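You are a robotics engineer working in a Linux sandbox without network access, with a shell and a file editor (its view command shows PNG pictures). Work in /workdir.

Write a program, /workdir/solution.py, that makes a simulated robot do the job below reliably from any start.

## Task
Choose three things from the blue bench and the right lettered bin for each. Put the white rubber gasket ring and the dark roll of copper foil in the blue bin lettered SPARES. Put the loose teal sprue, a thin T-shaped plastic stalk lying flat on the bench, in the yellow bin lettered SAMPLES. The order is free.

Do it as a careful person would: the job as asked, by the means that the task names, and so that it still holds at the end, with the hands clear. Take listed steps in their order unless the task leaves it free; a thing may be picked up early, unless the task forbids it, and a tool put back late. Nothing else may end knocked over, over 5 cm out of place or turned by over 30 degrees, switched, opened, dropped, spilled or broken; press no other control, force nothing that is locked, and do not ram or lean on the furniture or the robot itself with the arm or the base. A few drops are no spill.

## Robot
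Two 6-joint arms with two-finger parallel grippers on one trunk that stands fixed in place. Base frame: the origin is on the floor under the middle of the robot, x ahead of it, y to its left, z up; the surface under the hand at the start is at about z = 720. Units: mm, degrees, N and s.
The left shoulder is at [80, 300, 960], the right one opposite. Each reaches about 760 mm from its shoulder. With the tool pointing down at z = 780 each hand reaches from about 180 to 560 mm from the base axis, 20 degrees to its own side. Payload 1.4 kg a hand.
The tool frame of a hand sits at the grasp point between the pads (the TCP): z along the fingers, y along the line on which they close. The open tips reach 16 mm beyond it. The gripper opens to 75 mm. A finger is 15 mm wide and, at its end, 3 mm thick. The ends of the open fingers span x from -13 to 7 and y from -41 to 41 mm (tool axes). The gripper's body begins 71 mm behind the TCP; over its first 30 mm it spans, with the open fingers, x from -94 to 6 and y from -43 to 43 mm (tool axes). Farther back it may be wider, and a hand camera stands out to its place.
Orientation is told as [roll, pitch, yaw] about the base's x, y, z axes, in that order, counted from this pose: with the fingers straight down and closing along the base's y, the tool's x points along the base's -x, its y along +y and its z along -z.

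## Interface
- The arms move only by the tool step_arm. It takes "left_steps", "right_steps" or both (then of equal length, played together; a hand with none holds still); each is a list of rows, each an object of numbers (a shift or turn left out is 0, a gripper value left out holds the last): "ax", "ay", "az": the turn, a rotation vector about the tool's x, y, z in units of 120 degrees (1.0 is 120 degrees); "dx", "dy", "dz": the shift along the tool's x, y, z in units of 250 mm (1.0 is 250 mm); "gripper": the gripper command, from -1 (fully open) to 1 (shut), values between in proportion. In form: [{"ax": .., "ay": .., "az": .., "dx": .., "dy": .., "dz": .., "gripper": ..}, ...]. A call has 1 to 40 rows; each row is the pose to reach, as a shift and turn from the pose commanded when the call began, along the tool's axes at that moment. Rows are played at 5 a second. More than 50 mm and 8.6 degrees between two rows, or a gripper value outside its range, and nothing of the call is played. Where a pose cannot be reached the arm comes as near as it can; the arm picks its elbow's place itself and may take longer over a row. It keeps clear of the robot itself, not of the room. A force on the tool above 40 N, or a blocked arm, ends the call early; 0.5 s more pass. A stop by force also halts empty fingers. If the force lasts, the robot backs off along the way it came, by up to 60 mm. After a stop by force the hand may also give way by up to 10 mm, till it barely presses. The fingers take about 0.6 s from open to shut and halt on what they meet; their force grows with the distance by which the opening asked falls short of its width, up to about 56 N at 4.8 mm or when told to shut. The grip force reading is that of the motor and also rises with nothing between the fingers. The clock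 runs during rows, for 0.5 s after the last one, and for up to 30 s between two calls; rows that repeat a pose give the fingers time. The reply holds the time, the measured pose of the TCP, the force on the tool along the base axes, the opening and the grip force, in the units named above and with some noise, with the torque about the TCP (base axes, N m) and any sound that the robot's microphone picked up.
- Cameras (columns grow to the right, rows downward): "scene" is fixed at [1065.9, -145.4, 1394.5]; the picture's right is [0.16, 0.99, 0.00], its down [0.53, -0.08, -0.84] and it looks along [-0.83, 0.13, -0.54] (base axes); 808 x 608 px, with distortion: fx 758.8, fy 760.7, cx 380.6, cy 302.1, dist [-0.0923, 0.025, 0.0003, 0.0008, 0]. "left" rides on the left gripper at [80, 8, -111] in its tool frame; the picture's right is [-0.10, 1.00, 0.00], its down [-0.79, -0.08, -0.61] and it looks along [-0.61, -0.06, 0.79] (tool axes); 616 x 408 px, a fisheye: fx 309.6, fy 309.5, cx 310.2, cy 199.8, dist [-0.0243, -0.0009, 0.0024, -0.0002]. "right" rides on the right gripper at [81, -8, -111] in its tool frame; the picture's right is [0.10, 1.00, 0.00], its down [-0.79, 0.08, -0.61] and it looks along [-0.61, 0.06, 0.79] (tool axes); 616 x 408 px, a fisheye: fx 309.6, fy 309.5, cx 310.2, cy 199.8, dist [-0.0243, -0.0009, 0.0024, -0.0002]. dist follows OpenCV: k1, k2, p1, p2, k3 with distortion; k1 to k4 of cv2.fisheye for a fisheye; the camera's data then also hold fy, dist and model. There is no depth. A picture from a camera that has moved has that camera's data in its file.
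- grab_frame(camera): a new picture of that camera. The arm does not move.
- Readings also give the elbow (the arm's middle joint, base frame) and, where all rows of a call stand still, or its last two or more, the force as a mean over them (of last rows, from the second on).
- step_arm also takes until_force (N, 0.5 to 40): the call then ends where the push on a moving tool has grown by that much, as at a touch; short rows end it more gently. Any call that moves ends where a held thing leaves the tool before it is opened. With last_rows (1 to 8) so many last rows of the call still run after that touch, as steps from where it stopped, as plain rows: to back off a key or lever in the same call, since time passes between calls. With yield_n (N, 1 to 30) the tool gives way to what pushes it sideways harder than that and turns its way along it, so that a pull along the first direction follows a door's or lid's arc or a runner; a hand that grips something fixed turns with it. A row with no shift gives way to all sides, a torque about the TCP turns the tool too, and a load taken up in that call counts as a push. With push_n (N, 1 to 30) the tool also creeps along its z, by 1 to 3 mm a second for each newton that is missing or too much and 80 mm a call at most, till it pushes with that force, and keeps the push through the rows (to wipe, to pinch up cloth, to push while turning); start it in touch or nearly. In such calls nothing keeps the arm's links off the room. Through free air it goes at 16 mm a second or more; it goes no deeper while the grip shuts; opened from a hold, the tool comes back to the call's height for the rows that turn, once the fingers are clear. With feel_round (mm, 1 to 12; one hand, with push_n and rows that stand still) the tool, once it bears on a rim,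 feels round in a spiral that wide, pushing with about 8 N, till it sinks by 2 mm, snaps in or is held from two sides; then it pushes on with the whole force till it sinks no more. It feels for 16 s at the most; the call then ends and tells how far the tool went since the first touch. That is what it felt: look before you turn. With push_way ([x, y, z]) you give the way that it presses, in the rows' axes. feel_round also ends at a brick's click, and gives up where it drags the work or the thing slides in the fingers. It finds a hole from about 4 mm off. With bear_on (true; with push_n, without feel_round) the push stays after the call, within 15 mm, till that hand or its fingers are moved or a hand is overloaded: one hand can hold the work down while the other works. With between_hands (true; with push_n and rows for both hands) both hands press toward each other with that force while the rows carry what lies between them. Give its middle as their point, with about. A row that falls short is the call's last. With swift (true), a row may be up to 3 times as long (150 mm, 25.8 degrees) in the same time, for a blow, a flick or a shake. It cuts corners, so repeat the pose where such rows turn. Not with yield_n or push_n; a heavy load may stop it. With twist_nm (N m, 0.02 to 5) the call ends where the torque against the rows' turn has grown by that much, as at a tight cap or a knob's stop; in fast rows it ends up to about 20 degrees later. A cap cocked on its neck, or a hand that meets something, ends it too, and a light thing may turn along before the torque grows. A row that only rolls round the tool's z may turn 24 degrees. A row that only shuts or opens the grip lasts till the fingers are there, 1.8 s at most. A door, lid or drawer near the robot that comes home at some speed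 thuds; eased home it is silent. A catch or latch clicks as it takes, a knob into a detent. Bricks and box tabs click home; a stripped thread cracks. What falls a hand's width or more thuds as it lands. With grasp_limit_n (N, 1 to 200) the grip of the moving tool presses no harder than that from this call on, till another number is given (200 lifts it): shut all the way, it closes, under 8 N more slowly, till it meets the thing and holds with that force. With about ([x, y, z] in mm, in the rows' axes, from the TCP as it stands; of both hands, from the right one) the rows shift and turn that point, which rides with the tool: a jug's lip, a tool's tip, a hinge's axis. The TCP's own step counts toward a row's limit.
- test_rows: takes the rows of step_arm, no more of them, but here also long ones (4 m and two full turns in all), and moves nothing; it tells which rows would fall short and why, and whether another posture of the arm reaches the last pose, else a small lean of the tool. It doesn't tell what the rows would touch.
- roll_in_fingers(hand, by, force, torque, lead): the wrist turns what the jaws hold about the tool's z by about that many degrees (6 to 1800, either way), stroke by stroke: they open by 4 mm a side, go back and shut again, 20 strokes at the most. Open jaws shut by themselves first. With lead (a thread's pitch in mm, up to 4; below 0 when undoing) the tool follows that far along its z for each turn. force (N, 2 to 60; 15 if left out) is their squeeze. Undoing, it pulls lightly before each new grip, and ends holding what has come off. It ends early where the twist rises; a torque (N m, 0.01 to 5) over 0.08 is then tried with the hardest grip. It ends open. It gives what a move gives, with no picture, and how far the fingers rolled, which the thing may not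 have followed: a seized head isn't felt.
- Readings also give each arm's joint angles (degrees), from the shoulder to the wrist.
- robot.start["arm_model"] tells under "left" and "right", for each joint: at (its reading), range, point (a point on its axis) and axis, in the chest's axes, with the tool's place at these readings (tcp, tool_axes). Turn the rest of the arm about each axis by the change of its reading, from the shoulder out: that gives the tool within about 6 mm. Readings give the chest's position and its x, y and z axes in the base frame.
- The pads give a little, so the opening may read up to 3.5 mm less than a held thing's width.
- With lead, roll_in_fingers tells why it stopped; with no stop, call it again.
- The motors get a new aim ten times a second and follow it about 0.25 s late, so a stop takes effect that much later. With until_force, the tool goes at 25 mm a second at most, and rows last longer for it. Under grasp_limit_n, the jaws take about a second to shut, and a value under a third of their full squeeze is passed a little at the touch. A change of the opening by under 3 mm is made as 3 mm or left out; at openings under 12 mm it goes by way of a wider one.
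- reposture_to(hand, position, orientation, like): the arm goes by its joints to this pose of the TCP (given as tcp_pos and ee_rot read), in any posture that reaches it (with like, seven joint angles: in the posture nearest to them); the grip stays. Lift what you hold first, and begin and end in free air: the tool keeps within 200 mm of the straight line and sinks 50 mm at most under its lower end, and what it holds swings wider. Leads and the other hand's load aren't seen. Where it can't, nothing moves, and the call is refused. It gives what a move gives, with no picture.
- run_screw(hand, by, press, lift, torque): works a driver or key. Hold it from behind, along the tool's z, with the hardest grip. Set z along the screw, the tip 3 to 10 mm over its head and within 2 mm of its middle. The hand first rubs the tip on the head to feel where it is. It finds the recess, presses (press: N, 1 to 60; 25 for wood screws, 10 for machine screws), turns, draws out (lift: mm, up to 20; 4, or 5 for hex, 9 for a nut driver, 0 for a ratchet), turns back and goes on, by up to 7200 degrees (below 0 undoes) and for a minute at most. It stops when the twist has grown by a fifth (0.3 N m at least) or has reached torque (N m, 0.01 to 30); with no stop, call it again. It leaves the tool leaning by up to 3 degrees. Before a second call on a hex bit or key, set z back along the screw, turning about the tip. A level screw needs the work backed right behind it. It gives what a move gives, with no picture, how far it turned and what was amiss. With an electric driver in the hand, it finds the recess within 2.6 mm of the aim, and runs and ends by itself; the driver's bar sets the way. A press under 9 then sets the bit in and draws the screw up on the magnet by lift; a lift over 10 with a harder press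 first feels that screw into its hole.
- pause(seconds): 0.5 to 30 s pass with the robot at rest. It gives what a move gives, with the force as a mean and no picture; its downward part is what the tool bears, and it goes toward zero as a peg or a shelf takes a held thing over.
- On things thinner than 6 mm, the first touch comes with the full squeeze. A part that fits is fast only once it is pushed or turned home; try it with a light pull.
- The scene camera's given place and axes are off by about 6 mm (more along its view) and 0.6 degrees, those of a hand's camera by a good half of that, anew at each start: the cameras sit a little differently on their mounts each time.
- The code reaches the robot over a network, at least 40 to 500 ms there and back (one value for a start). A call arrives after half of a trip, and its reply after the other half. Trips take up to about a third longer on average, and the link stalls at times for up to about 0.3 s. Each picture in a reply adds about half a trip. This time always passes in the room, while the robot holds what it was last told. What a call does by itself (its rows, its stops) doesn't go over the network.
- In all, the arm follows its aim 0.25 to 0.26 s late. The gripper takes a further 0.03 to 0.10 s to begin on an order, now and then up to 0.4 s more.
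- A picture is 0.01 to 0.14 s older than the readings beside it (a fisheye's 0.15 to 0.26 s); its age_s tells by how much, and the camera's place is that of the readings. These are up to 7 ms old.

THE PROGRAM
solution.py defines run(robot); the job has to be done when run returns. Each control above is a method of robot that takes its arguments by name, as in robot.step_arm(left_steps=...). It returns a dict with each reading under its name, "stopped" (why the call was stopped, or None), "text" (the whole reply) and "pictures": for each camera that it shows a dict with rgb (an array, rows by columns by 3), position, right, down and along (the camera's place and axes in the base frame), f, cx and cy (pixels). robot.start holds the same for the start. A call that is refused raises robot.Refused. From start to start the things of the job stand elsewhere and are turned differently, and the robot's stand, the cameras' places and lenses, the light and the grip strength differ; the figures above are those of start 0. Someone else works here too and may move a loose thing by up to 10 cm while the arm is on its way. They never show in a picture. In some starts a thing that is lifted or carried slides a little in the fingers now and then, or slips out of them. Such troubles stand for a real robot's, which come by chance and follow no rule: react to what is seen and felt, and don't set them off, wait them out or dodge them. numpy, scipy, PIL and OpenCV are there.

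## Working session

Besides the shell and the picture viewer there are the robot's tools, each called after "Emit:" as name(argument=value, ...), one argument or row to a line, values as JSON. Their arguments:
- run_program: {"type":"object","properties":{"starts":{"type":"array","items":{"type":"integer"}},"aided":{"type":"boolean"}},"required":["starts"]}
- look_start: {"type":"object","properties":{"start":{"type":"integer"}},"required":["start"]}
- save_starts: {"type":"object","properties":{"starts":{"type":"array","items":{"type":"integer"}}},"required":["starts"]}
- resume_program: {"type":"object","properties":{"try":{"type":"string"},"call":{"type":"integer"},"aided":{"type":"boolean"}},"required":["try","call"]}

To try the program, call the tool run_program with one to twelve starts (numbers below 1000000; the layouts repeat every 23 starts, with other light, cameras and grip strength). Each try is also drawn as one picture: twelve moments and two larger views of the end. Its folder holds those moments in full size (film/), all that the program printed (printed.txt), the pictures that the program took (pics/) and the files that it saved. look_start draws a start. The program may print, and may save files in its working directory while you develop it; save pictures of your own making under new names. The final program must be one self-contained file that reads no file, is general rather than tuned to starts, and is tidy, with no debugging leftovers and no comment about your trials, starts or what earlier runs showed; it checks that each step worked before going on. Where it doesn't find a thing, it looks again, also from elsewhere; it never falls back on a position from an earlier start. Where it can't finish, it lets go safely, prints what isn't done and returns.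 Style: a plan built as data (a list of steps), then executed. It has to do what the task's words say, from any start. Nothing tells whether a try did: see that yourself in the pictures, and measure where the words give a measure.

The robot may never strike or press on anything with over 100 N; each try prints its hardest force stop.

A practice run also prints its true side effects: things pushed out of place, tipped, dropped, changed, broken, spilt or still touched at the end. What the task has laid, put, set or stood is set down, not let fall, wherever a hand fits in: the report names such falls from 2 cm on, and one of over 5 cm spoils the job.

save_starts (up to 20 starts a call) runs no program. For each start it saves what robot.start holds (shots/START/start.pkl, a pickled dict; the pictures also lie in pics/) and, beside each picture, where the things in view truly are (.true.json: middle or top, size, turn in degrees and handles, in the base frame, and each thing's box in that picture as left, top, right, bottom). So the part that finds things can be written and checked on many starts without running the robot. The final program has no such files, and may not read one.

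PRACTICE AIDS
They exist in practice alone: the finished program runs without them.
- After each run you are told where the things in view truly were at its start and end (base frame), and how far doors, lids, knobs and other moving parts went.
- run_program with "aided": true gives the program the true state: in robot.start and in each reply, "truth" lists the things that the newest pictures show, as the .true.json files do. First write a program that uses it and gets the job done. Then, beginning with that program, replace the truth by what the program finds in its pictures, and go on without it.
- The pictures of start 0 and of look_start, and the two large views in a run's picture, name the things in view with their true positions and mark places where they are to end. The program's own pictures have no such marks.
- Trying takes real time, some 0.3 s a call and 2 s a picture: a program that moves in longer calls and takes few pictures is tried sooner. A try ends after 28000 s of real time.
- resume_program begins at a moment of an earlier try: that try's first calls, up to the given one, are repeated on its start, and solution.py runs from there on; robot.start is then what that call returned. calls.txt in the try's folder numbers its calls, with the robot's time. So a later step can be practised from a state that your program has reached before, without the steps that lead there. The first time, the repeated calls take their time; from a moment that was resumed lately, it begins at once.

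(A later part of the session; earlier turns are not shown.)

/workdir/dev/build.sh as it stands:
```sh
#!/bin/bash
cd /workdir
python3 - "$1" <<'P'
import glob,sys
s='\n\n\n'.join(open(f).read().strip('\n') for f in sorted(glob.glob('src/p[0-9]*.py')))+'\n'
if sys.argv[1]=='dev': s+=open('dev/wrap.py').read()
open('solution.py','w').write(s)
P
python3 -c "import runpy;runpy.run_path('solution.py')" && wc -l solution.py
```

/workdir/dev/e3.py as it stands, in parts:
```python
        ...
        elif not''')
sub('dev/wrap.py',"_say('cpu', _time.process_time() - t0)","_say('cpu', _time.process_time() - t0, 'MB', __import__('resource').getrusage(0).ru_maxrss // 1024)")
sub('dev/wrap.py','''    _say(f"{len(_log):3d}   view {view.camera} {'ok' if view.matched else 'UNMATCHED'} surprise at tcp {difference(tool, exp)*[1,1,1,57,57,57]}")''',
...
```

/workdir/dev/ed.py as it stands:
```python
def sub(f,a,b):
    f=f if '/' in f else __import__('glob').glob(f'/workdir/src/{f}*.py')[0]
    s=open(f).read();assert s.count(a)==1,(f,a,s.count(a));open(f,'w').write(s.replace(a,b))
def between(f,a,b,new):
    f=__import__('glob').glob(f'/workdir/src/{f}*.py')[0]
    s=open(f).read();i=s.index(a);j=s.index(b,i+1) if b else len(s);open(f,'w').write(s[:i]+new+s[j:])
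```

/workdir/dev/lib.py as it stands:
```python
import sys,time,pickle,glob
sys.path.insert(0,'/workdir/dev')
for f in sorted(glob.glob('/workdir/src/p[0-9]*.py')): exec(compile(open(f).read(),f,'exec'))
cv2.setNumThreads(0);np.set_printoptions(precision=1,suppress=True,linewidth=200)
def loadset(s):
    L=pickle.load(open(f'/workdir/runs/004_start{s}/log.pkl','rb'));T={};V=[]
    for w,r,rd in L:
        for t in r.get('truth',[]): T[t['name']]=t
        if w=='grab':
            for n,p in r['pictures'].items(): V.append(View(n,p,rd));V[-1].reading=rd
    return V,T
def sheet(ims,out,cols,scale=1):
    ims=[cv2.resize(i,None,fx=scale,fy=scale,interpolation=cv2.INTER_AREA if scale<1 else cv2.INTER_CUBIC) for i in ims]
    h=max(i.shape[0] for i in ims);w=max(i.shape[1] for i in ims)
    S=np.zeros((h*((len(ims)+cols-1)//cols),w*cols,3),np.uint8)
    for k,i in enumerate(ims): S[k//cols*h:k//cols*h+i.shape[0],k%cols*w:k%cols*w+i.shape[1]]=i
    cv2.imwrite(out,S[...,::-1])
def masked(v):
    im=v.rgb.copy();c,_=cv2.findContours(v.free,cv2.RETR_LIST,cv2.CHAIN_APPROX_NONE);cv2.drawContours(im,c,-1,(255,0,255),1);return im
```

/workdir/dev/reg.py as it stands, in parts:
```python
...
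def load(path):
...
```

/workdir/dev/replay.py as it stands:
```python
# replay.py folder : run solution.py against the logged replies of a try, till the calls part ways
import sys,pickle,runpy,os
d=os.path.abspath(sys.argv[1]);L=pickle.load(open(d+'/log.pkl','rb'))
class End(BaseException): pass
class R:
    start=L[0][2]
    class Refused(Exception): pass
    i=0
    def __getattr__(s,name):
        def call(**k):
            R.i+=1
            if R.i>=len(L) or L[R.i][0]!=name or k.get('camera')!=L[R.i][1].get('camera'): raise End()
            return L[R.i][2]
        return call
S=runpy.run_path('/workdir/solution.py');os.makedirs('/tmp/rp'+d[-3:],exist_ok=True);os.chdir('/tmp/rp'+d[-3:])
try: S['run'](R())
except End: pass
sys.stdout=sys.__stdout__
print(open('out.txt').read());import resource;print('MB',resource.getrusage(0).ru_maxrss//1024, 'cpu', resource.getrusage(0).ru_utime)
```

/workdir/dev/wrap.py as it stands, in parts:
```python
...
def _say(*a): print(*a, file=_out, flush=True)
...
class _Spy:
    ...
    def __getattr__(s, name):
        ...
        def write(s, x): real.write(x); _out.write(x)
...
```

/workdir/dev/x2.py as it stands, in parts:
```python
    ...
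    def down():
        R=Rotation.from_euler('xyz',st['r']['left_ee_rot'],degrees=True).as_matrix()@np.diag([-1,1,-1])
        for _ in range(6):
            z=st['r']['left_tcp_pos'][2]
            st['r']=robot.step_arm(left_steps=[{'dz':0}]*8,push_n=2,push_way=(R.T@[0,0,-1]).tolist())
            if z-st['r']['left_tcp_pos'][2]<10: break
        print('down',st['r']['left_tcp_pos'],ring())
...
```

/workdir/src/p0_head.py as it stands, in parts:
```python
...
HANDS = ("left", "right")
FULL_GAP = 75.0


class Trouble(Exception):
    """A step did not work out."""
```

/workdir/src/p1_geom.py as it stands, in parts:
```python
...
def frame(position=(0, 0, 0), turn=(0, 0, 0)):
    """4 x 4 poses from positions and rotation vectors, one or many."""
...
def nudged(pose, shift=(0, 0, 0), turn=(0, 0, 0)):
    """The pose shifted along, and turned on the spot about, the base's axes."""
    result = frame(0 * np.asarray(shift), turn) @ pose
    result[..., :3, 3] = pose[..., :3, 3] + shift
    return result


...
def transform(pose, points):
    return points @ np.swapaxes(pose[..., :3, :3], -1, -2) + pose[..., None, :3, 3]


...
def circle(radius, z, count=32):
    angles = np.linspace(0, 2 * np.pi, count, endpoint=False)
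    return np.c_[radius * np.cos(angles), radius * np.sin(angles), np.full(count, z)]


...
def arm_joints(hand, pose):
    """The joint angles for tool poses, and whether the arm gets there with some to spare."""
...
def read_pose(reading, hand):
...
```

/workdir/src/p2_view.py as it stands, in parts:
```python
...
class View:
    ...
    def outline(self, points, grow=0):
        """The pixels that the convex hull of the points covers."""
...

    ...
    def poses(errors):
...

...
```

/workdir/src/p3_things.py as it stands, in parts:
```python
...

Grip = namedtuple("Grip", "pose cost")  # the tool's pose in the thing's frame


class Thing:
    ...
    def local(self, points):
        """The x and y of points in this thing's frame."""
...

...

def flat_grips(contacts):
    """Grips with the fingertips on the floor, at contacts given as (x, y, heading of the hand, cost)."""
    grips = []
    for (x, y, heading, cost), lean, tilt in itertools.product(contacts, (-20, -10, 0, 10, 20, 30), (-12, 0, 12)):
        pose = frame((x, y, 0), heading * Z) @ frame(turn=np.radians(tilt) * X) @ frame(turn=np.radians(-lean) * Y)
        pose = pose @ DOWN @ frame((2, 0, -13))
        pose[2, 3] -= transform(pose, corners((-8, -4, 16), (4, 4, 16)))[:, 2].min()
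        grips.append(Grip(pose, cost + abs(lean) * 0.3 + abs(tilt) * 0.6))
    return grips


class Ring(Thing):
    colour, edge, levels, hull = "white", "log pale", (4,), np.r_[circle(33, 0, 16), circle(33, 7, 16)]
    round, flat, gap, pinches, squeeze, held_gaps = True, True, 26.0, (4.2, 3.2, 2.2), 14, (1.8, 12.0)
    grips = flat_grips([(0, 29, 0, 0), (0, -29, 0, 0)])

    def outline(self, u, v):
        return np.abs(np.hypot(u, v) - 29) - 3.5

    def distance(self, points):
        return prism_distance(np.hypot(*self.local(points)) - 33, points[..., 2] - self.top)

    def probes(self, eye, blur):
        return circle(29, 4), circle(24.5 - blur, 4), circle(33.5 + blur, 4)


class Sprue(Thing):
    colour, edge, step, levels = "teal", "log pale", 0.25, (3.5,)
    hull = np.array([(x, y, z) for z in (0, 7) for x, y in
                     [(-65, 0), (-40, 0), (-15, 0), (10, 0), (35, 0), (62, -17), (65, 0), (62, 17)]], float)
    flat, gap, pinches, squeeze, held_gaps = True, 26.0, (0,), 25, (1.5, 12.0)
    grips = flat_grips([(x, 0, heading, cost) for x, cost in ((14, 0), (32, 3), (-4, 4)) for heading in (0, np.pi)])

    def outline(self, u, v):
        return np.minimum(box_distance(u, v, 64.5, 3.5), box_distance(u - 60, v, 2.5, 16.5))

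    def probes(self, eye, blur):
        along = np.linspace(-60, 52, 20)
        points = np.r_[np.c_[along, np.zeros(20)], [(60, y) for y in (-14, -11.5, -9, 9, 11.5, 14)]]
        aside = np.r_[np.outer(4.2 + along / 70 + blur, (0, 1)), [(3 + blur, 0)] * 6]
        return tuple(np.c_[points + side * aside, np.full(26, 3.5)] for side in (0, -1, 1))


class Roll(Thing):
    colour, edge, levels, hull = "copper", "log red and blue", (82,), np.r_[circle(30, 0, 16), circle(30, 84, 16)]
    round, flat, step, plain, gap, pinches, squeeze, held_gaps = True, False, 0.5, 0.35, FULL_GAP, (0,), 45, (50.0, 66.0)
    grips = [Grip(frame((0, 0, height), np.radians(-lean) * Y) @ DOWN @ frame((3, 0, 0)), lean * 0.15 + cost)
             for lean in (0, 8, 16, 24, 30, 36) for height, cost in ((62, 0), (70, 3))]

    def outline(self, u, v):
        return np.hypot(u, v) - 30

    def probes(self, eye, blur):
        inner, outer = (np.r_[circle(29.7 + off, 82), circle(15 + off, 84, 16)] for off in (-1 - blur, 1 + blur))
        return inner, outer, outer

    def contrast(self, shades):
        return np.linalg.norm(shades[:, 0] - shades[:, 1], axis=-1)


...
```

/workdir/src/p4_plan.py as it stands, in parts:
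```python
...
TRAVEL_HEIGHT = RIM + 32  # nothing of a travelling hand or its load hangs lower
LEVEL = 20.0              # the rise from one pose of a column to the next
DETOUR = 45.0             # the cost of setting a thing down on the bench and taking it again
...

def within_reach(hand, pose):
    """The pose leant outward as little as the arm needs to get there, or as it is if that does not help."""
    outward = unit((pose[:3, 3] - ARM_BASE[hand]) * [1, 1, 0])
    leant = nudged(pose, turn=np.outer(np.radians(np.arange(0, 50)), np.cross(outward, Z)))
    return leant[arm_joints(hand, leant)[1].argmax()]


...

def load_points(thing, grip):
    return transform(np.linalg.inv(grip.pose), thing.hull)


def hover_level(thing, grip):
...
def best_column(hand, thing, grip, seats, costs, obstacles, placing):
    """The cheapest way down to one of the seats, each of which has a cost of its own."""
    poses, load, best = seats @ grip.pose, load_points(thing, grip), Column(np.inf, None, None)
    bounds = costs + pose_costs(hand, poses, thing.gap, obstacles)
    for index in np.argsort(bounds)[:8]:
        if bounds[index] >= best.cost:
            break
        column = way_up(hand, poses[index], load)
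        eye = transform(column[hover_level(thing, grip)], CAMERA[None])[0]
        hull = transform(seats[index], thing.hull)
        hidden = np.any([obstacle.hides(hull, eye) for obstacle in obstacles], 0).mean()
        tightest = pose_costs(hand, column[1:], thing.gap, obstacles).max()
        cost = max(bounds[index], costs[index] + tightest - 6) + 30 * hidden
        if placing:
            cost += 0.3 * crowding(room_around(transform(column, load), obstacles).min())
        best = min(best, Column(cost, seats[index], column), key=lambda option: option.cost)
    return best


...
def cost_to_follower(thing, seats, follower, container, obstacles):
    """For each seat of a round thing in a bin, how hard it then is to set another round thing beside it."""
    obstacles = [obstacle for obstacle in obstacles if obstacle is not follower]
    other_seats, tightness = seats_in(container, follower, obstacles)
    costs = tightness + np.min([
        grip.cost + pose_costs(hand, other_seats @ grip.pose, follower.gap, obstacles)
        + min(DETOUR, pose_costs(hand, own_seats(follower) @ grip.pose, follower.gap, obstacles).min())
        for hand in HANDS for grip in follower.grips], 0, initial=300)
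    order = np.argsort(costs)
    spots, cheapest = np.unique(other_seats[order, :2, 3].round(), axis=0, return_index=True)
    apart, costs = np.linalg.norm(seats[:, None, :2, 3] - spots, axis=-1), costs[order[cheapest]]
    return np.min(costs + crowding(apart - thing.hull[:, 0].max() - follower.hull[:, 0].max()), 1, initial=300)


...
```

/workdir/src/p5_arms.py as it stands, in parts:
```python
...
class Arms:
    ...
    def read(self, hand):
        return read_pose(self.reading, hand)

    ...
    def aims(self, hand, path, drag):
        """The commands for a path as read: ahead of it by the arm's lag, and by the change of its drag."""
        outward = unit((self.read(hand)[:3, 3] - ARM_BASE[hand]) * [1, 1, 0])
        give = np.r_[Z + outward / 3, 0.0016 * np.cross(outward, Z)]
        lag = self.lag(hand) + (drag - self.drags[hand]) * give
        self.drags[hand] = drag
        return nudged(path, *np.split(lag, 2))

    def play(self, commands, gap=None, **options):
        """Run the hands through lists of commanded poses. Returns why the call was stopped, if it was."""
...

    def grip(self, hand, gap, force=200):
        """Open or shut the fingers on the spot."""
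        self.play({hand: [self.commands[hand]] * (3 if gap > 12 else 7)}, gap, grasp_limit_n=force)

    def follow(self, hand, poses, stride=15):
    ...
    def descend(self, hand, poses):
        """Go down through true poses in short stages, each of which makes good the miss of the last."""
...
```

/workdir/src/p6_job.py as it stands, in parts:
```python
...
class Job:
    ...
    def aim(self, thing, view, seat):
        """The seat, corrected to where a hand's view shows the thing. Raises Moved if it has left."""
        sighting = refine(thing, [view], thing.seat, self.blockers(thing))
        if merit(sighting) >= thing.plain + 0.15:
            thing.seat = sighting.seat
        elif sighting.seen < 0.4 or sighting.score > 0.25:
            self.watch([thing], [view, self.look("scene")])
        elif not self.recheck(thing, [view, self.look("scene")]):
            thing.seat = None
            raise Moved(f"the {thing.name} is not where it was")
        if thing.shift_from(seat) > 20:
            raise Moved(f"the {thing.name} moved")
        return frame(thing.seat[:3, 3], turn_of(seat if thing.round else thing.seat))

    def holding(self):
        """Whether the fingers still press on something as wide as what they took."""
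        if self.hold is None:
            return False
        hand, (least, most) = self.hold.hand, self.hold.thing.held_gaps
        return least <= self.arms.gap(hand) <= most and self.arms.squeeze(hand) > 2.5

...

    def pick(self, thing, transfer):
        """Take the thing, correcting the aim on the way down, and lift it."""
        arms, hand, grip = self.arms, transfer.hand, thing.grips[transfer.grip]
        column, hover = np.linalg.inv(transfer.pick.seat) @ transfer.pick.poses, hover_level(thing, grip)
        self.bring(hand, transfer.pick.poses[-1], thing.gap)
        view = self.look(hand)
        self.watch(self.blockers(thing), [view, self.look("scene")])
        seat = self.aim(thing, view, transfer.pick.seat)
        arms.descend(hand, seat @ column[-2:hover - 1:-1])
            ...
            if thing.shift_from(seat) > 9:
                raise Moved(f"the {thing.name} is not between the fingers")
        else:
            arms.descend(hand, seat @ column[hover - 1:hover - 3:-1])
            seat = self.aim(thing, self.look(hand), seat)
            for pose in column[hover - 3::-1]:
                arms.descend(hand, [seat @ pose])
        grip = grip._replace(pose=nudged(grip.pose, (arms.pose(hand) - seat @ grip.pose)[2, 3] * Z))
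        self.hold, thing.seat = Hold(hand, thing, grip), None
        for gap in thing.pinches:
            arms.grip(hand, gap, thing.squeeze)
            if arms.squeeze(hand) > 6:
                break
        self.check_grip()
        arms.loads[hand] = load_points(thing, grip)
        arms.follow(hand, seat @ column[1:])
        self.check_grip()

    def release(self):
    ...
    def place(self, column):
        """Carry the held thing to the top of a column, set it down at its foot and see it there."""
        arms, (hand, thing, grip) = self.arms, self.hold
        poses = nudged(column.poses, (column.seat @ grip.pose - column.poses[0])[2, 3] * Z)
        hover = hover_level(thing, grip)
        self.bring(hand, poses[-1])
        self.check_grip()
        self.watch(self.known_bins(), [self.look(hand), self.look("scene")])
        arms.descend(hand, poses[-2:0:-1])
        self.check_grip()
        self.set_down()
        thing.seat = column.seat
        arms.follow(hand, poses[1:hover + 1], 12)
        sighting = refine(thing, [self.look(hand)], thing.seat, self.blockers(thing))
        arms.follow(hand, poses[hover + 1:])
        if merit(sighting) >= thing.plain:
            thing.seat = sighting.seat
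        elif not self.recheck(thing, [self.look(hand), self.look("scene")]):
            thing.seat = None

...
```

View /workdir/view/a.png

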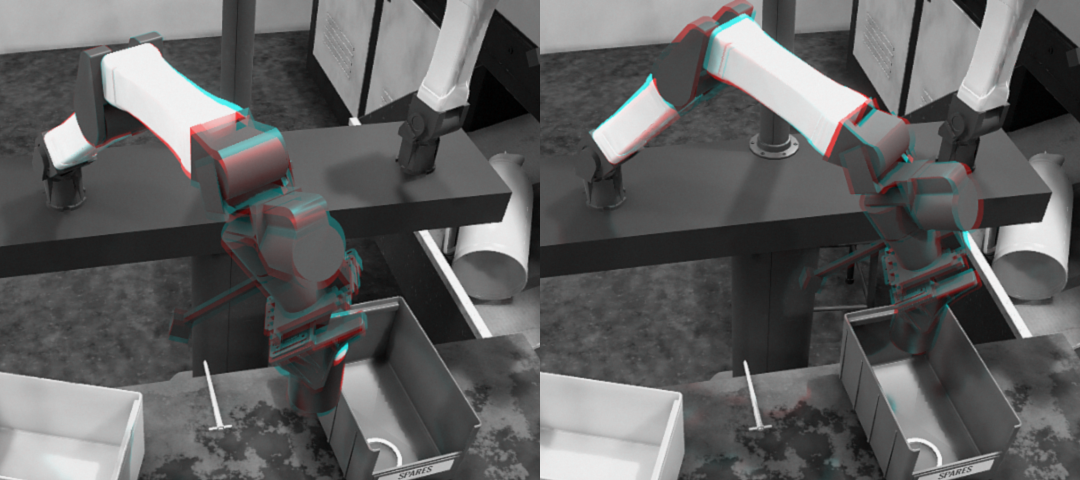

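```bash
cd /workdir && cat > dev/t36.py <<'P'
import pickle,glob,sys,re,numpy as np
rows=[]
for d in sorted(glob.glob('/workdir/runs/'+sys.argv[1]+'*')):
    try: L=pickle.load(open(d+'/log.pkl','rb')); txt=open(d+'/out.txt').read()
    except Exception: continue
    for m in re.finditer(r'^\s*(\d+)\s+view (\w+) (\w+) surprise at tcp \[([^\]]*)\]',txt,re.M):
        n,h,ok=int(m[1]),m[2],m[3]
        if L[n-1][1].get('camera')!=h: continue
        v=np.array(m[4].split(),float)
        e=[r[h+'_joint angles'][3] for nm,k,r in L[max(n-4,1):n] if nm=='step_arm' and h+'_steps' in k]
        if e: rows.append((min(e),e[-1],ok,np.linalg.norm(v[:3]),d[-12:],n))
rows.sort()
for r in rows[:28]: print(r[0],r[1],r[2],round(r[3],1),*r[4:])
a=np.array([(r[0],r[3],r[2]=='ok') for r in rows])
for lo,hi in ((0,25),(25,35),(35,45),(45,60),(60,90),(90,180)):
    s=a[(a[:,0]>=lo)&(a[:,0]<hi)]
    if len(s): print(lo,hi,len(s),'matched',s[:,2].mean().round(2),'median',np.median(s[s[:,2]>0,1]).round(1) if s[:,2].any() else '','max',s[:,1].max().round(1))
P
python3 dev/t36.py 0[01][0678]; python3 - <<'P'
import sys; sys.path.insert(0,'/workdir/dev')
from lib import *
for reading in (17,25,30,35,40,45,50,60):
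    at=np.radians(180-reading); print(reading, np.sqrt(UPPER_ARM**2+FOREARM**2-2*UPPER_ARM*FOREARM*np.cos(at)), 'my elbow', np.pi/2+FOREARM_BEND-at)
L=pickle.load(open('/workdir/runs/008_start218/log.pkl','rb'))
for n in (66,67,68): print(np.degrees(arm_joints('right',read_pose(L[n-1][2],'right'))[0]), L[n-1][2]['right_joint angles'])
P
```

```text
17.2 37.9 UNMATCHED 0.0 008_start218 69
23.6 27.5 ok 5.6 008_start220 45
26.0 48.3 UNMATCHED 0.0 008_start212 66
28.0 45.3 UNMATCHED 0.0 008_start220 100
28.4 28.4 ok 5.7 008_start212 62
30.8 73.4 ok 1.9 008_start218 81
31.1 81.4 UNMATCHED 0.0 008_start214 57
31.5 41.0 ok 1.0 008_start220 110
32.5 76.3 ok 3.1 007_start207 52
32.7 59.8 ok 2.8 007_start209 84
33.2 35.5 ok 1.4 008_start220 96
33.2 95.7 ok 2.0 007_start205 50
33.8 35.9 ok 0.3 008_start220 105
34.4 46.1 UNMATCHED 0.0 008_start220 49
34.8 37.3 ok 1.6 010_start221 82
35.5 35.5 UNMATCHED 0.0 008_start218 41
36.2 50.3 UNMATCHED 0.0 010_start212 60
36.6 90.0 ok 1.8 008_start210 52
36.7 47.9 UNMATCHED 0.0 008_start215 52
37.1 54.7 ok 1.5 006_start201 82
37.3 40.7 ok 0.5 010_start221 84
37.4 94.9 ok 0.5 008_start220 121
37.8 41.0 UNMATCHED 0.0 007_start209 81
38.0 38.0 ok 2.9 006_start201 53
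38.0 41.5 ok 0.6 010_start212 52
38.0 73.3 UNMATCHED 0.0 008_start220 136
38.2 43.8 UNMATCHED 0.0 007_start202 85
38.6 43.9 ok 0.9 010_start221 90
0 25 2 matched 0.5 median 5.6 max 5.6
25 35 13 matched 0.69 median 1.9 max 5.7
35 45 71 matched 0.68 median 1.3 max 6.3
45 60 96 matched 0.77 median 1.1 max 7.5
60 90 162 matched 0.78 median 1.4 max 4.9
90 180 106 matched 0.81 median 1.1 max 6.5
17 510.5724737316248 my elbow -1.0339193460956877
25 504.0094438996466 my elbow -0.8942930059361411
30 498.6588041060168 my elbow -0.8070265433364248
35 492.3595051004242 my elbow -0.7197600807367084
40 485.1235599973561 my elbow -0.6324936181369916
45 476.9647695832169 my elbow -0.5452271555372752
50 467.8986967280934 my elbow -0.4579606929375588
60 447.11558996497024 my elbow -0.2834277677381256
[ 23.1  60.7 -27.2 -53.4  24.9  42.6] [23.1, 60.6, 0.0, 62.8, 36.6, 65.1, -42.6]
[ 23.   64.6 -72.1  -9.7  25.1  42.6] [23.1, 64.9, 0.0, 17.2, 80.6, 64.9, -42.5]
[ 41.9  53.2 -52.2 -31.7  18.9  29. ] [41.8, 53.2, 0.0, 37.9, 58.2, 71.0, -29.0]
```

```bash
cd /workdir && cat > dev/e4.py <<'P'
import sys; sys.path.insert(0,'/workdir/dev')
from ed import *
# ring: one pinch by position, little lean
sub('p3','''def flat_grips(contacts):
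    """Grips with the fingertips on the floor, at contacts given as (x, y, heading of the hand, cost)."""''',
'''def flat_grips(contacts, outward_cost=0.0):
    """Grips with the fingertips on the floor, at contacts given as (x, y, heading of the hand, cost)."""''')
sub('p3','cost + abs(lean) * 0.3 + abs(tilt) * 0.6))','cost + abs(lean) * 0.3 + abs(tilt) * 0.6 + max(lean - 10, 0) * outward_cost))')
sub('p3','''class Ring(Thing):
    colour, edge, levels, hull = "white", "log pale", (4,), np.r_[circle(33, 0, 16), circle(33, 7, 16)]
    round, flat, gap, pinches, squeeze, held_gaps = True, True, 26.0, (4.2, 3.2, 2.2), 14, (1.8, 12.0)
    grips = flat_grips([(0, 29, 0, 0), (0, -29, 0, 0)])
''','''class Ring(Thing):
    """It is taken by its wall and only just pinched, as fingertips that sink into the rubber stick in it."""

    colour, edge, levels, hull = "white", "log pale", (4,), np.r_[circle(33, 0, 16), circle(33, 7, 16)]
    round, flat, jaws = True, True, Jaws(26, 3.5, UNLIMITED, 3, 12)
    grips = flat_grips([(0, 29, 0, 0), (0, -29, 0, 0)], 0.7)
''')
sub('p3','''    flat, gap, pinches, squeeze, held_gaps = True, 26.0, (0,), 25, (1.5, 12.0)
''','''    flat, jaws = True, Jaws(26, 0, 25, 1.5, 12)
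''')
sub('p3','''    round, flat, step, plain, gap, pinches, squeeze, held_gaps = True, False, 0.5, 0.35, FULL_GAP, (0,), 45, (50.0, 66.0)
''','''    round, flat, step, plain, jaws = True, False, 0.5, 0.35, Jaws(FULL_GAP, 0, 45, 50, 66)
''')
sub('p3','''Grip = namedtuple("Grip", "pose cost")  # the tool's pose in the thing's frame
''','''Grip = namedtuple("Grip", "pose cost")  # the tool's pose in the thing's frame
Jaws = namedtuple("Jaws", "open shut force least most")  # the gaps to ask for, and those that mean a hold
''')
sub('p0','FULL_GAP = 75.0\n','FULL_GAP = 75.0\nUNLIMITED = 200  # as a limit of the grip force\n')
import glob,re
for f in glob.glob('/workdir/src/p[46]*.py'):
    s=open(f).read(); s=s.replace('thing.gap','thing.jaws.open').replace('follower.gap','follower.jaws.open'); open(f,'w').write(s)
sub('p5','def grip(self, hand, gap, force=200):','def grip(self, hand, gap, force=UNLIMITED):')
sub('p5','''        self.play({hand: [self.commands[hand]] * (3 if gap > 12 else 7)}, gap, grasp_limit_n=force)
''','''        return self.play({hand: [self.commands[hand]] * (3 if gap > 12 else 7)}, gap, grasp_limit_n=force)
''')
# reach
sub('p4','''def within_reach(hand, pose):
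    """The pose leant outward as little as the arm needs to get there, or as it is if that does not help."""''',
'''def within_reach(hand, pose, most=50):
    """The pose leant outward by as few degrees as the arm needs to get there, or as it is if that does not help."""''')
sub('p4','np.radians(np.arange(0, 50))','np.radians(np.arange(most))')
sub('p5','''        return nudged(path, *np.split(lag, 2))
''','''        return [within_reach(hand, aim, 10) for aim in nudged(path, *np.split(lag, 2))]
''')
# slack
sub('p4','''def load_points(thing, grip):
    return transform(np.linalg.inv(grip.pose), thing.hull)
''','''def load_points(thing, grip):
    """Points in the tool frame round a held thing, which may droop or slide down."""
    return transform(np.linalg.inv(grip.pose), np.r_[thing.hull, thing.hull - SLACK * Z])
''')
sub('p4','''LEVEL = 20.0 ''','''SLACK = 22.0              # how much lower than it was taken a load may come to hang
LEVEL = 20.0 ''')
between('p6','    def holding(self):','    def pick(','''    def holding(self, force=0.8):
        """Whether the fingers press on something as wide as what they are meant to hold."""
        hand, jaws = self.hold.hand, self.hold.thing.jaws
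        return jaws.least <= self.arms.gap(hand) <= jaws.most and self.arms.squeeze(hand) > force

    def check_grip(self):
        if not self.holding():
            raise Trouble(f"the {self.hold.thing.name} has left the fingers")

    def grasp(self, hold):
        """Shut the fingers on the thing between them, afresh if they get no firm hold."""
        hand, thing, _ = hold
        for _ in range(3):
            self.hold = hold
            self.arms.grip(hand, thing.jaws.shut, thing.jaws.force)
            if self.holding(4):
                return
            self.release()
        raise Trouble(f"the fingers got no hold on the {thing.name}")

''')
between('p6','        self.hold, thing.seat = Hold(hand, thing, grip), None','        arms.loads[hand] = load_points','''        thing.seat = None
        self.grasp(Hold(hand, thing, grip))
''')
sub('p6','arms.descend(hand, poses[-2:0:-1])','arms.descend(hand, poses[-2:0 if thing.flat else 1:-1])')
sub('p5','''        return self.play({hand: [self.commands[hand]] * (3''','''        self.play({hand: [self.commands[hand]] * (3''')
P
python3 dev/e4.py && dev/build.sh dev && python3 dev/replay.py runs/010_start221 2>&1 | tail -8
```

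```text
1480 solution.py
Trying again, as something is in the way of the left hand
 24  62.2 l n 4 at[401.5 342.2 815. ] lag[ 14.8   3.5 172.1 -15.5  56.1   0.6] F[-0.4, -0.7, 1.4] w26.0 g0.1   
        miss [  0.7  -0.5 -88.7   0.1   0.3  -0.4]
 25  64.3 l n 8 at[401.7 341.9 775.8] lag[ 15.4   4.5 298.7 -15.3  56.1   0.7] F[1.2, -0.5, 2.4] w26.0 g0.2   
        miss [   0.3   -0.4 -127.3    0.    -0.    -0.1]
   PLAN gasket ring left cost 59 lean 0 tilt 0 from [388.2 317.8 736. ] to [522.1 173.1 740. ] seat [531.4 200.6 724.  -14.7]

MB 421 cpu 73.10725
```

```bash
cd /workdir && cat > dev/drop.py <<'P'


# ---- development: make a held thing fall once
_DROP_THING, _DROP_CALLS = DROPSPEC
_drop = {'left': 1, 'count': 0, 'rng': None}
_grasp = Job.grasp
def _grasped(self, hold):
    _grasp(self, hold)
    if hold.thing.name == _DROP_THING and _drop['left']:
        _drop['rng'] = np.random.default_rng(int(self.robot.start['pictures']['scene']['rgb'].sum()))
        _drop.update(hold=hold, count=int(_drop['rng'].choice(_DROP_CALLS)))
Job.grasp = _grasped
def _step_arm(s, **k):
    call = _Spy.__getattr__(s, 'step_arm')
    key = _drop['count'] and _drop['hold'].hand + '_steps'
    if key in k:
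        _drop['count'] -= 1
        if not _drop['count']:
            _drop['left'] = 0
            rows = k[key]; n = int(_drop['rng'].integers(max(len(rows) // 3, 1), len(rows)))
            jaws = _drop['hold'].thing.jaws
            rows = [dict(r) for r in rows[:n + 1]]
            for r in rows[max(n - 2, 0):]: r['gripper'] = 1 - min(jaws.most + 4, 75) / 37.5
            call(**{key: rows})
            r = dict(call(**{key: [{'gripper': 1 - jaws.shut / 37.5}] * 5}))
            r['stopped'] = 'stopped by a made slip'
            _say('   MADE SLIP')
            return r
    return call(**k)
_Spy.step_arm = _step_arm
P
cat > dev/build.sh <<'P'
#!/bin/bash
cd /workdir
python3 - "$1" "$2" <<'Q'
import glob,sys
s='\n\n\n'.join(open(f).read().strip('\n') for f in sorted(glob.glob('src/p[0-9]*.py')))+'\n'
if sys.argv[1]=='dev': s+=open('dev/wrap.py').read()
if sys.argv[2]: s+=open('dev/drop.py').read().replace('DROPSPEC',sys.argv[2])
open('solution.py','w').write(s)
Q
python3 -c "import runpy;runpy.run_path('solution.py')" && wc -l solution.py
P
dev/build.sh dev "ROLL, (1, 2, 2)"
```

```text
1510 solution.py
```

Emit:
run_program(
  starts=[217,219,221,222,223,224],
  aided=true,
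)

```text
start 217: the program ran to its end; ended at 315 s after 143 calls; force stops 0; side effects: none; picture: runs/015_start217/film.png
truly, at the start (base frame, mm): gasket ring middle [405.0, 365.0, 723.0]; spares bin middle [464.0, 162.0, 782.0], turned -83.0 degrees; roll of copper foil middle [432.0, 6.0, 762.0], turned 79.0 degrees; plastic sprue middle [389.0, -67.0, 723.0], turned -90.0 degrees; sample bin middle [459.0, -232.0, 782.0], turned 90.0 degrees; gasket pick middle [657.0, -252.0, 728.0], turned -86.0 degrees; white rag middle [645.0, -38.0, 724.0], its own corners [[658.0, 44.0, 728.0], [702.0, -101.0, 722.0], [618.0, -110.0, 724.0], [583.0, 12.0, 723.0]], 91% lying open; gasket tray middle [715.0, -480.0, 731.0], turned -90.0 degrees
truly, at the end (base frame, mm): gasket ring middle [410.0, 138.0, 727.0]; spares bin middle [464.0, 162.0, 782.0], turned -83.0 degrees; roll of copper foil middle [499.0, 151.0, 766.0], turned -3.0 degrees; plastic sprue middle [447.0, -243.0, 727.0], turned -90.0 degrees; sample bin middle [459.0, -233.0, 782.0], turned 90.0 degrees
truly, parts that move: power switch of the foil press turns from 0 (shut) to 90 (open) degrees: 90 at the start, 90 to 90 on the way, 90 at the end; heat switch of the foil press turns from 0 (shut) to 90 (open) degrees: 90 at the start, 90 to 90 on the way, 90 at the end; dwell switch of the foil press turns from 0 (shut) to 90 (open) degrees: 0 at the start, 0 to 0 on the way, 0 at the end; heated die of the foil press slides from 0 (shut) to 56 (open) mm: -0 at the start, -0 to -0 on the way, -0 at the end
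Trying again, as the left hand was stopped by a made slip
Trying again, as the roll of copper foil moved

start 219: the program ran to its end; ended at 290 s after 133 calls; force stops 0; side effects: none; picture: runs/015_start219/film.png
truly, at the start (base frame, mm): gasket ring middle [455.0, 415.0, 723.0]; spares bin middle [500.0, 245.0, 782.0], turned 72.0 degrees; roll of copper foil middle [563.0, -16.0, 762.0], turned 93.0 degrees; plastic sprue middle [439.0, -17.0, 723.0], turned -90.0 degrees; sample bin middle [467.0, -261.0, 782.0], turned -172.0 degrees; gasket pick middle [707.0, -202.0, 728.0], turned -86.0 degrees; gasket tray middle [765.0, -430.0, 731.0], turned -90.0 degrees
truly, at the end (base frame, mm): gasket ring middle [454.0, 243.0, 727.0]; spares bin middle [500.0, 245.0, 782.0], turned 72.0 degrees; roll of copper foil middle [546.0, 245.0, 766.0], turned -138.0 degrees; plastic sprue middle [465.0, -247.0, 727.0], turned -173.0 degrees; sample bin middle [467.0, -261.0, 782.0], turned -172.0 degrees
truly, parts that move: heated die of the foil press slides from 0 (shut) to 56 (open) mm: -0 at the start, -0 to -0 on the way, -0 at the end; power switch of the foil press turns from 0 (shut) to 90 (open) degrees: 90 at the start, 90 to 90 on the way, 90 at the end; heat switch of the foil press turns from 0 (shut) to 90 (open) degrees: 90 at the start, 90 to 90 on the way, 90 at the end
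Trying again, as a move was stopped by a made slip

start 221: the program ran to its end; ended at 382 s after 159 calls; force stops 0; side effects: none; picture: runs/015_start221/film.png
truly, at the start (base frame, mm): gasket ring middle [405.0, 315.0, 723.0]; spares bin middle [565.0, 170.0, 782.0], turned 76.0 degrees; roll of copper foil middle [527.0, -70.0, 762.0], turned 165.0 degrees; plastic sprue middle [389.0, -117.0, 723.0], turned -90.0 degrees; sample bin middle [446.0, -326.0, 782.0], turned -70.0 degrees; gasket pick middle [657.0, -302.0, 728.0], turned -86.0 degrees; white rag middle [645.0, -88.0, 724.0], its own corners [[658.0, -6.0, 728.0], [702.0, -151.0, 722.0], [618.0, -160.0, 724.0], [583.0, -38.0, 723.0]], 91% lying open; gasket tray middle [715.0, -530.0, 731.0], turned -90.0 degrees
truly, at the end (base frame, mm): gasket ring middle [516.0, 164.0, 727.0]; spares bin middle [567.0, 173.0, 782.0], turned 77.0 degrees; roll of copper foil middle [686.0, -14.0, 750.0], turned 0.0 degrees; plastic sprue middle [430.0, -331.0, 727.0], turned -71.0 degrees; sample bin middle [446.0, -326.0, 782.0], turned -71.0 degrees
truly, parts that move: heat switch of the foil press turns from 0 (shut) to 90 (open) degrees: 90 at the start, 90 to 90 on the way, 90 at the end; power switch of the foil press turns from 0 (shut) to 90 (open) degrees: 90 at the start, 90 to 90 on the way, 90 at the end; heated die of the foil press slides from 0 (shut) to 56 (open) mm: -0 at the start, -0 to -0 on the way, -0 at the end
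Trying again, as the roll of copper foil moved
Trying again, as a move was stopped by a made slip
Not done: stow roll of copper foil SPARES bin: the roll of copper foil is nowhere to be seen
Not done: confirm roll of copper foil SPARES bin: no hand can take the roll of copper foil to the SPARES bin

start 222: the program ran to its end; ended at 285 s after 136 calls; force stops 0; side effects: none; picture: runs/015_start222/film.png
truly, at the start (base frame, mm): gasket ring middle [405.0, 365.0, 723.0]; spares bin middle [461.0, 241.0, 782.0], turned -98.0 degrees; roll of copper foil middle [526.0, 1.0, 762.0], turned -45.0 degrees; plastic sprue middle [389.0, -67.0, 723.0], turned -90.0 degrees; sample bin middle [417.0, -246.0, 782.0], turned -174.0 degrees; gasket pick middle [657.0, -252.0, 728.0], turned -86.0 degrees; white rag middle [645.0, -38.0, 724.0], its own corners [[658.0, 44.0, 728.0], [702.0, -101.0, 722.0], [618.0, -110.0, 724.0], [583.0, 12.0, 723.0]], 91% lying open; gasket tray middle [715.0, -480.0, 731.0], turned -90.0 degrees
truly, at the end (base frame, mm): gasket ring middle [401.0, 232.0, 727.0]; spares bin middle [461.0, 241.0, 782.0], turned -97.0 degrees; roll of copper foil middle [486.0, 255.0, 766.0], turned 78.0 degrees; plastic sprue middle [395.0, -236.0, 727.0], turned -174.0 degrees; sample bin middle [417.0, -246.0, 782.0], turned -174.0 degrees
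truly, parts that move: power switch of the foil press turns from 0 (shut) to 90 (open) degrees: 90 at the start, 90 to 90 on the way, 90 at the end; heat switch of the foil press turns from 0 (shut) to 90 (open) degrees: 90 at the start, 90 to 90 on the way, 90 at the end; dwell switch of the foil press turns from 0 (shut) to 90 (open) degrees: 0 at the start, 0 to 0 on the way, 0 at the end; heated die of the foil press slides from 0 (shut) to 56 (open) mm: -0 at the start, -0 to -0 on the way, -0 at the end
Trying again, as a move was stopped by a made slip

start 223: the program ran to its end; ended at 242 s after 105 calls; force stops 0; side effects: foil roll was dropped, not set down; roll of copper foil was let fall 14 cm into its place; picture: runs/015_start223/film.png
truly, at the start (base frame, mm): gasket ring middle [405.0, 315.0, 723.0]; spares bin middle [517.0, 186.0, 782.0], turned -179.0 degrees; roll of copper foil middle [530.0, -111.0, 762.0], turned 77.0 degrees; plastic sprue middle [389.0, -117.0, 723.0], turned -90.0 degrees; sample bin middle [499.0, -279.0, 782.0], turned -91.0 degrees; gasket pick middle [657.0, -302.0, 728.0], turned -86.0 degrees; white rag middle [645.0, -88.0, 724.0], its own corners [[658.0, -6.0, 728.0], [702.0, -151.0, 722.0], [618.0, -160.0, 724.0], [583.0, -38.0, 723.0]], 91% lying open; gasket tray middle [715.0, -530.0, 731.0], turned -90.0 degrees
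truly, at the end (base frame, mm): gasket ring middle [500.0, 239.0, 727.0]; spares bin middle [516.0, 186.0, 782.0], turned -179.0 degrees; roll of copper foil middle [564.0, 36.0, 762.0], turned 101.0 degrees; plastic sprue middle [489.0, -279.0, 727.0], turned -91.0 degrees; sample bin middle [499.0, -279.0, 782.0], turned -91.0 degrees
truly, parts that move: power switch of the foil press turns from 0 (shut) to 90 (open) degrees: 90 at the start, 90 to 90 on the way, 90 at the end; heat switch of the foil press turns from 0 (shut) to 90 (open) degrees: 90 at the start, 90 to 90 on the way, 90 at the end; heated die of the foil press slides from 0 (shut) to 56 (open) mm: -0 at the start, -0 to -0 on the way, -0 at the end
Trying again, as a move was stopped by a made slip
Not done: stow roll of copper foil SPARES bin: no hand can take the roll of copper foil to the SPARES bin
Not done: confirm roll of copper foil SPARES bin: no hand can take the roll of copper foil to the SPARES bin

start 224: the program ran to its end; ended at 244 s after 107 calls; force stops 0; side effects: foil roll was dropped, not set down; roll of copper foil was let fall 18 cm into its place; picture: runs/015_start224/film.png
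truly, at the start (base frame, mm): gasket ring middle [405.0, 365.0, 723.0]; spares bin middle [534.0, 198.0, 782.0], turned -56.0 degrees; roll of copper foil middle [507.0, 9.0, 762.0], turned -60.0 degrees; plastic sprue middle [389.0, -67.0, 723.0], turned -90.0 degrees; sample bin middle [464.0, -337.0, 782.0], turned -123.0 degrees; gasket pick middle [657.0, -252.0, 728.0], turned -86.0 degrees; gasket tray middle [715.0, -480.0, 731.0], turned -90.0 degrees; white rag middle [645.0, -38.0, 724.0], its own corners [[658.0, 44.0, 728.0], [702.0, -101.0, 722.0], [618.0, -110.0, 724.0], [583.0, 12.0, 723.0]], 91% lying open
truly, at the end (base frame, mm): gasket ring middle [494.0, 168.0, 727.0]; spares bin middle [530.0, 213.0, 782.0], turned -52.0 degrees; roll of copper foil middle [550.0, 262.0, 766.0], turned 62.0 degrees; plastic sprue middle [452.0, -329.0, 727.0], turned -124.0 degrees; sample bin middle [464.0, -337.0, 782.0], turned -123.0 degrees
truly, parts that move: power switch of the foil press turns from 0 (shut) to 90 (open) degrees: 90 at the start, 90 to 90 on the way, 90 at the end; heat switch of the foil press turns from 0 (shut) to 90 (open) degrees: 90 at the start, 90 to 90 on the way, 90 at the end; dwell switch of the foil press turns from 0 (shut) to 90 (open) degrees: 0 at the start, 0 to 0 on the way, 0 at the end; heated die of the foil press slides from 0 (shut) to 56 (open) mm: -0 at the start, -0 to -0 on the way, -0 at the end; left red cupboard door turns from 0 (shut) to 105 (open) degrees: 0 at the start, 0 to 0 on the way, 0 at the end
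Trying again, as a move was stopped by a made slip
Trying again, as the SPARES bin moved
```

```bash
cd /workdir && ls runs/015_start221/film; python3 - <<'P'
import cv2,glob,numpy as np
ims=[cv2.imread(sorted(glob.glob(f'/workdir/runs/015_start{s}/pics/*scene.png'))[-1])[150:,:] for s in (221,223)]
cv2.imwrite('/workdir/view/a.png',np.hstack(ims))
P
cat > dev/t37.py <<'P'
# moves of things while not held
import pickle,glob,sys,numpy as np
sys.path.insert(0,'/workdir/dev')
from lib import *
for d in sorted(glob.glob('/workdir/runs/'+sys.argv[1]+'*')):
    try: L=pickle.load(open(d+'/log.pkl','rb'))
    except Exception: continue
    T={}
    for n,(name,k,r) in enumerate(L):
        for t in r.get('truth',[]):
            o=T.get(t['name'])
            if o and abs(o['centre'][2]-t['centre'][2])<2 and t['centre'][2]<790 and np.linalg.norm(np.subtract(o['centre'],t['centre']))>30:
                room=[]
                for b in ('spares bin','sample bin'):
                    B=Bin(b,'');B.seat=frame(T[b]['centre'],np.radians(T[b]['yaw']+90)*Z)
                    room.append([round(float(B.outline(*B.local(np.array(c['centre'])))-30)) for c in (o,t)])
                print(d[-12:],n+1,t['name'],o['centre'],t['centre'],'room',room,'radius',[round(min(np.hypot(c['centre'][0]-60,c['centre'][1]-y) for y in (300,-300))) for c in (o,t)])
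            T[t['name']]=t
P
python3 dev/t37.py 0[01][05678]
```

```text
00_0s.png
01_21s.png
02_72s.png
03_88s.png
04_110s.png
05_125s.png
06_158s.png
07_207s.png
08_266s.png
09_306s.png
10_348s.png
11_382s.png
005_start200 139 roll of copper foil [530.0, -111.0, 762.0] [521.0, -72.0, 762.0] room [[150, 111], [64, 102]] radius [507, 514]
005_start200 140 roll of copper foil [521.0, -72.0, 762.0] [513.0, -39.0, 762.0] room [[111, 77], [102, 135]] radius [514, 523]
006_start201 58 roll of copper foil [507.0, 9.0, 762.0] [494.0, -60.0, 762.0] room [[36, 100], [211, 144]] radius [533, 496]
007_start206 49 roll of copper foil [445.0, 9.0, 762.0] [522.0, 35.0, 762.0] room [[125, 81], [117, 166]] radius [483, 533]
008_start213 49 roll of copper foil [450.0, 20.0, 762.0] [368.0, 35.0, 762.0] room [[48, 14], [229, 238]] radius [480, 406]
015_start217 74 roll of copper foil [417.0, 17.0, 762.0] [505.0, -3.0, 762.0] room [[33, 64], [144, 124]] radius [456, 535]
015_start221 55 roll of copper foil [527.0, -70.0, 762.0] [522.0, 3.0, 762.0] room [[137, 67], [115, 189]] radius [521, 549]
```

View /workdir/view/a.png

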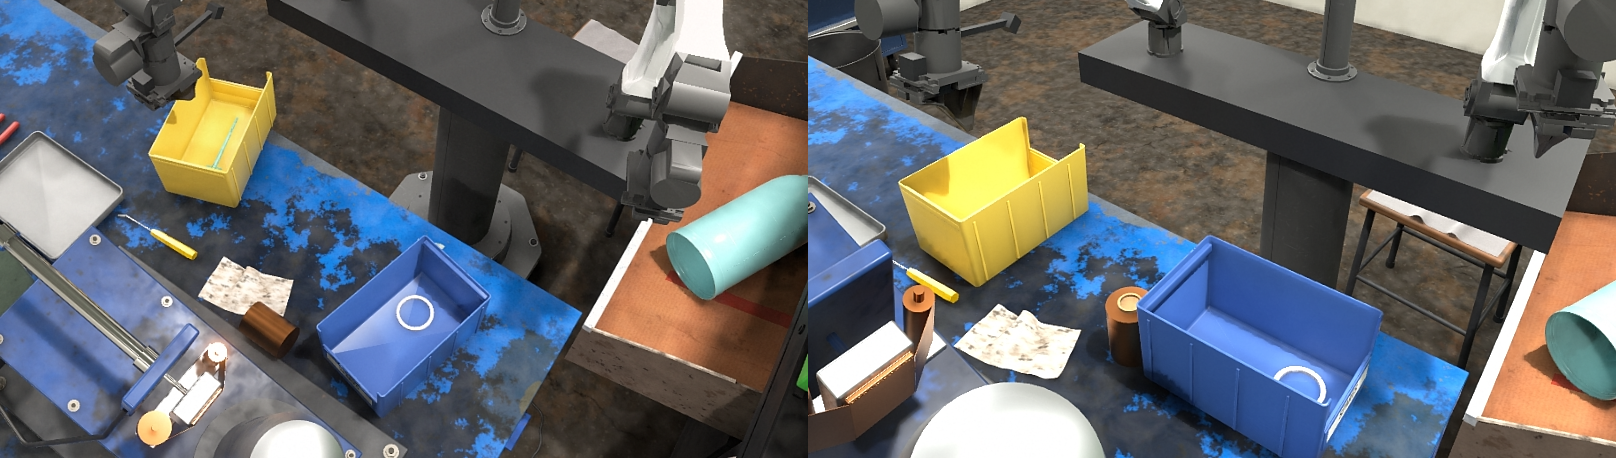

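```bash
cd /workdir && cat dev/t22.py | head -40; cat dev/tab.py | head -30
```

```text
exec(open('/workdir/dev/lib.py').read())
from tab import truth
NAMES={'sample bin':SAMPLES,'spares bin':SPARES,'roll of copper foil':ROLL,'gasket ring':RING,'plastic sprue':SPRUE}
def world(T):
    W={SAMPLES:Bin(SAMPLES,'yellow'),SPARES:Bin(SPARES,'blue'),ROLL:Roll(ROLL),RING:Ring(RING),SPRUE:Sprue(SPRUE)}
    for n,m in NAMES.items():
        if n in T: W[m].seat=frame(np.r_[T[n]['centre'][:2],BENCH],np.radians(T[n].get('yaw',0)+90)*Z)
    return W
def describe(t,thing,b,obs):
    if not np.isfinite(t.cost): return 'NONE'
    g=thing.grips[t.grip];z=g.pose[:3,2]
    r=[room_around(body_points(t.hand,c.poses,thing.gap),obs).min() for c in (t.pick,t.place)]
    rl=room_around(transform(t.place.poses,load_points(thing,g)),obs).min()
    top=[np.degrees(np.arccos(-c.poses[-1][2,2])) for c in (t.pick,t.place)]
    return f'{t.hand[0]} c{t.cost:3.0f} ln{np.degrees(np.arcsin(g.pose[2,0]))*-1:3.0f},{np.degrees(np.arcsin(g.pose[2,1])):3.0f} top{top[0]:.0f},{top[1]:.0f} room{r[0]:3.0f},{r[1]:3.0f},{rl:3.0f} uv{np.array(b.local(t.place.seat[:3,3])).round().astype(int)}'
if __name__=='__main__':
  for s in map(int,sys.argv[1:]):
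    T=truth(s)
    if s+23<40: T={**truth(s+23),**T}
    W=world(T);t0=time.time();out=[]
    if any(t.seat is None for t in W.values()): print(s,'missing');continue
    for n,b in ((RING,SPARES),(ROLL,SPARES),(SPRUE,SAMPLES)):
        th=W[n];obs=[o for o in W.values() if o is not th]
        seats,costs=seats_in(W[b],th,obs)
        if n==RING: f=cost_to_follower(th,seats,W[ROLL],W[b],obs);costs=costs+f-f.min()
        t=best_transfer(th,seats,costs,obs,Counter());out.append(describe(t,th,W[b],obs))
        if np.isfinite(t.cost): th.seat=t.place.seat
    print(s,' | '.join(out),f'{time.time()-t0:.0f}s',flush=True)
import json,pickle,glob,numpy as np
def truth(s):
    T={}
    for c in ['scene','left','right']:
        for t in json.load(open(f'shots/{s}/pics/000_{c}.true.json'))['things']:
            T.setdefault(t['name'],t)
    return T
if __name__=='__main__':
  for s in range(40):
    T=truth(s); d=pickle.load(open(f'shots/{s}/start.pkl','rb'))
    print(s, d['left_tcp_pos'], d['pictures']['scene']['position'])
    for n,t in T.items():
        if 'switch' in n: continue
        print('    ',n,t['centre'],t.get('size'),t.get('yaw'),t.get('tilt'),t.get('foot_top_z',t.get('top_z')))
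```

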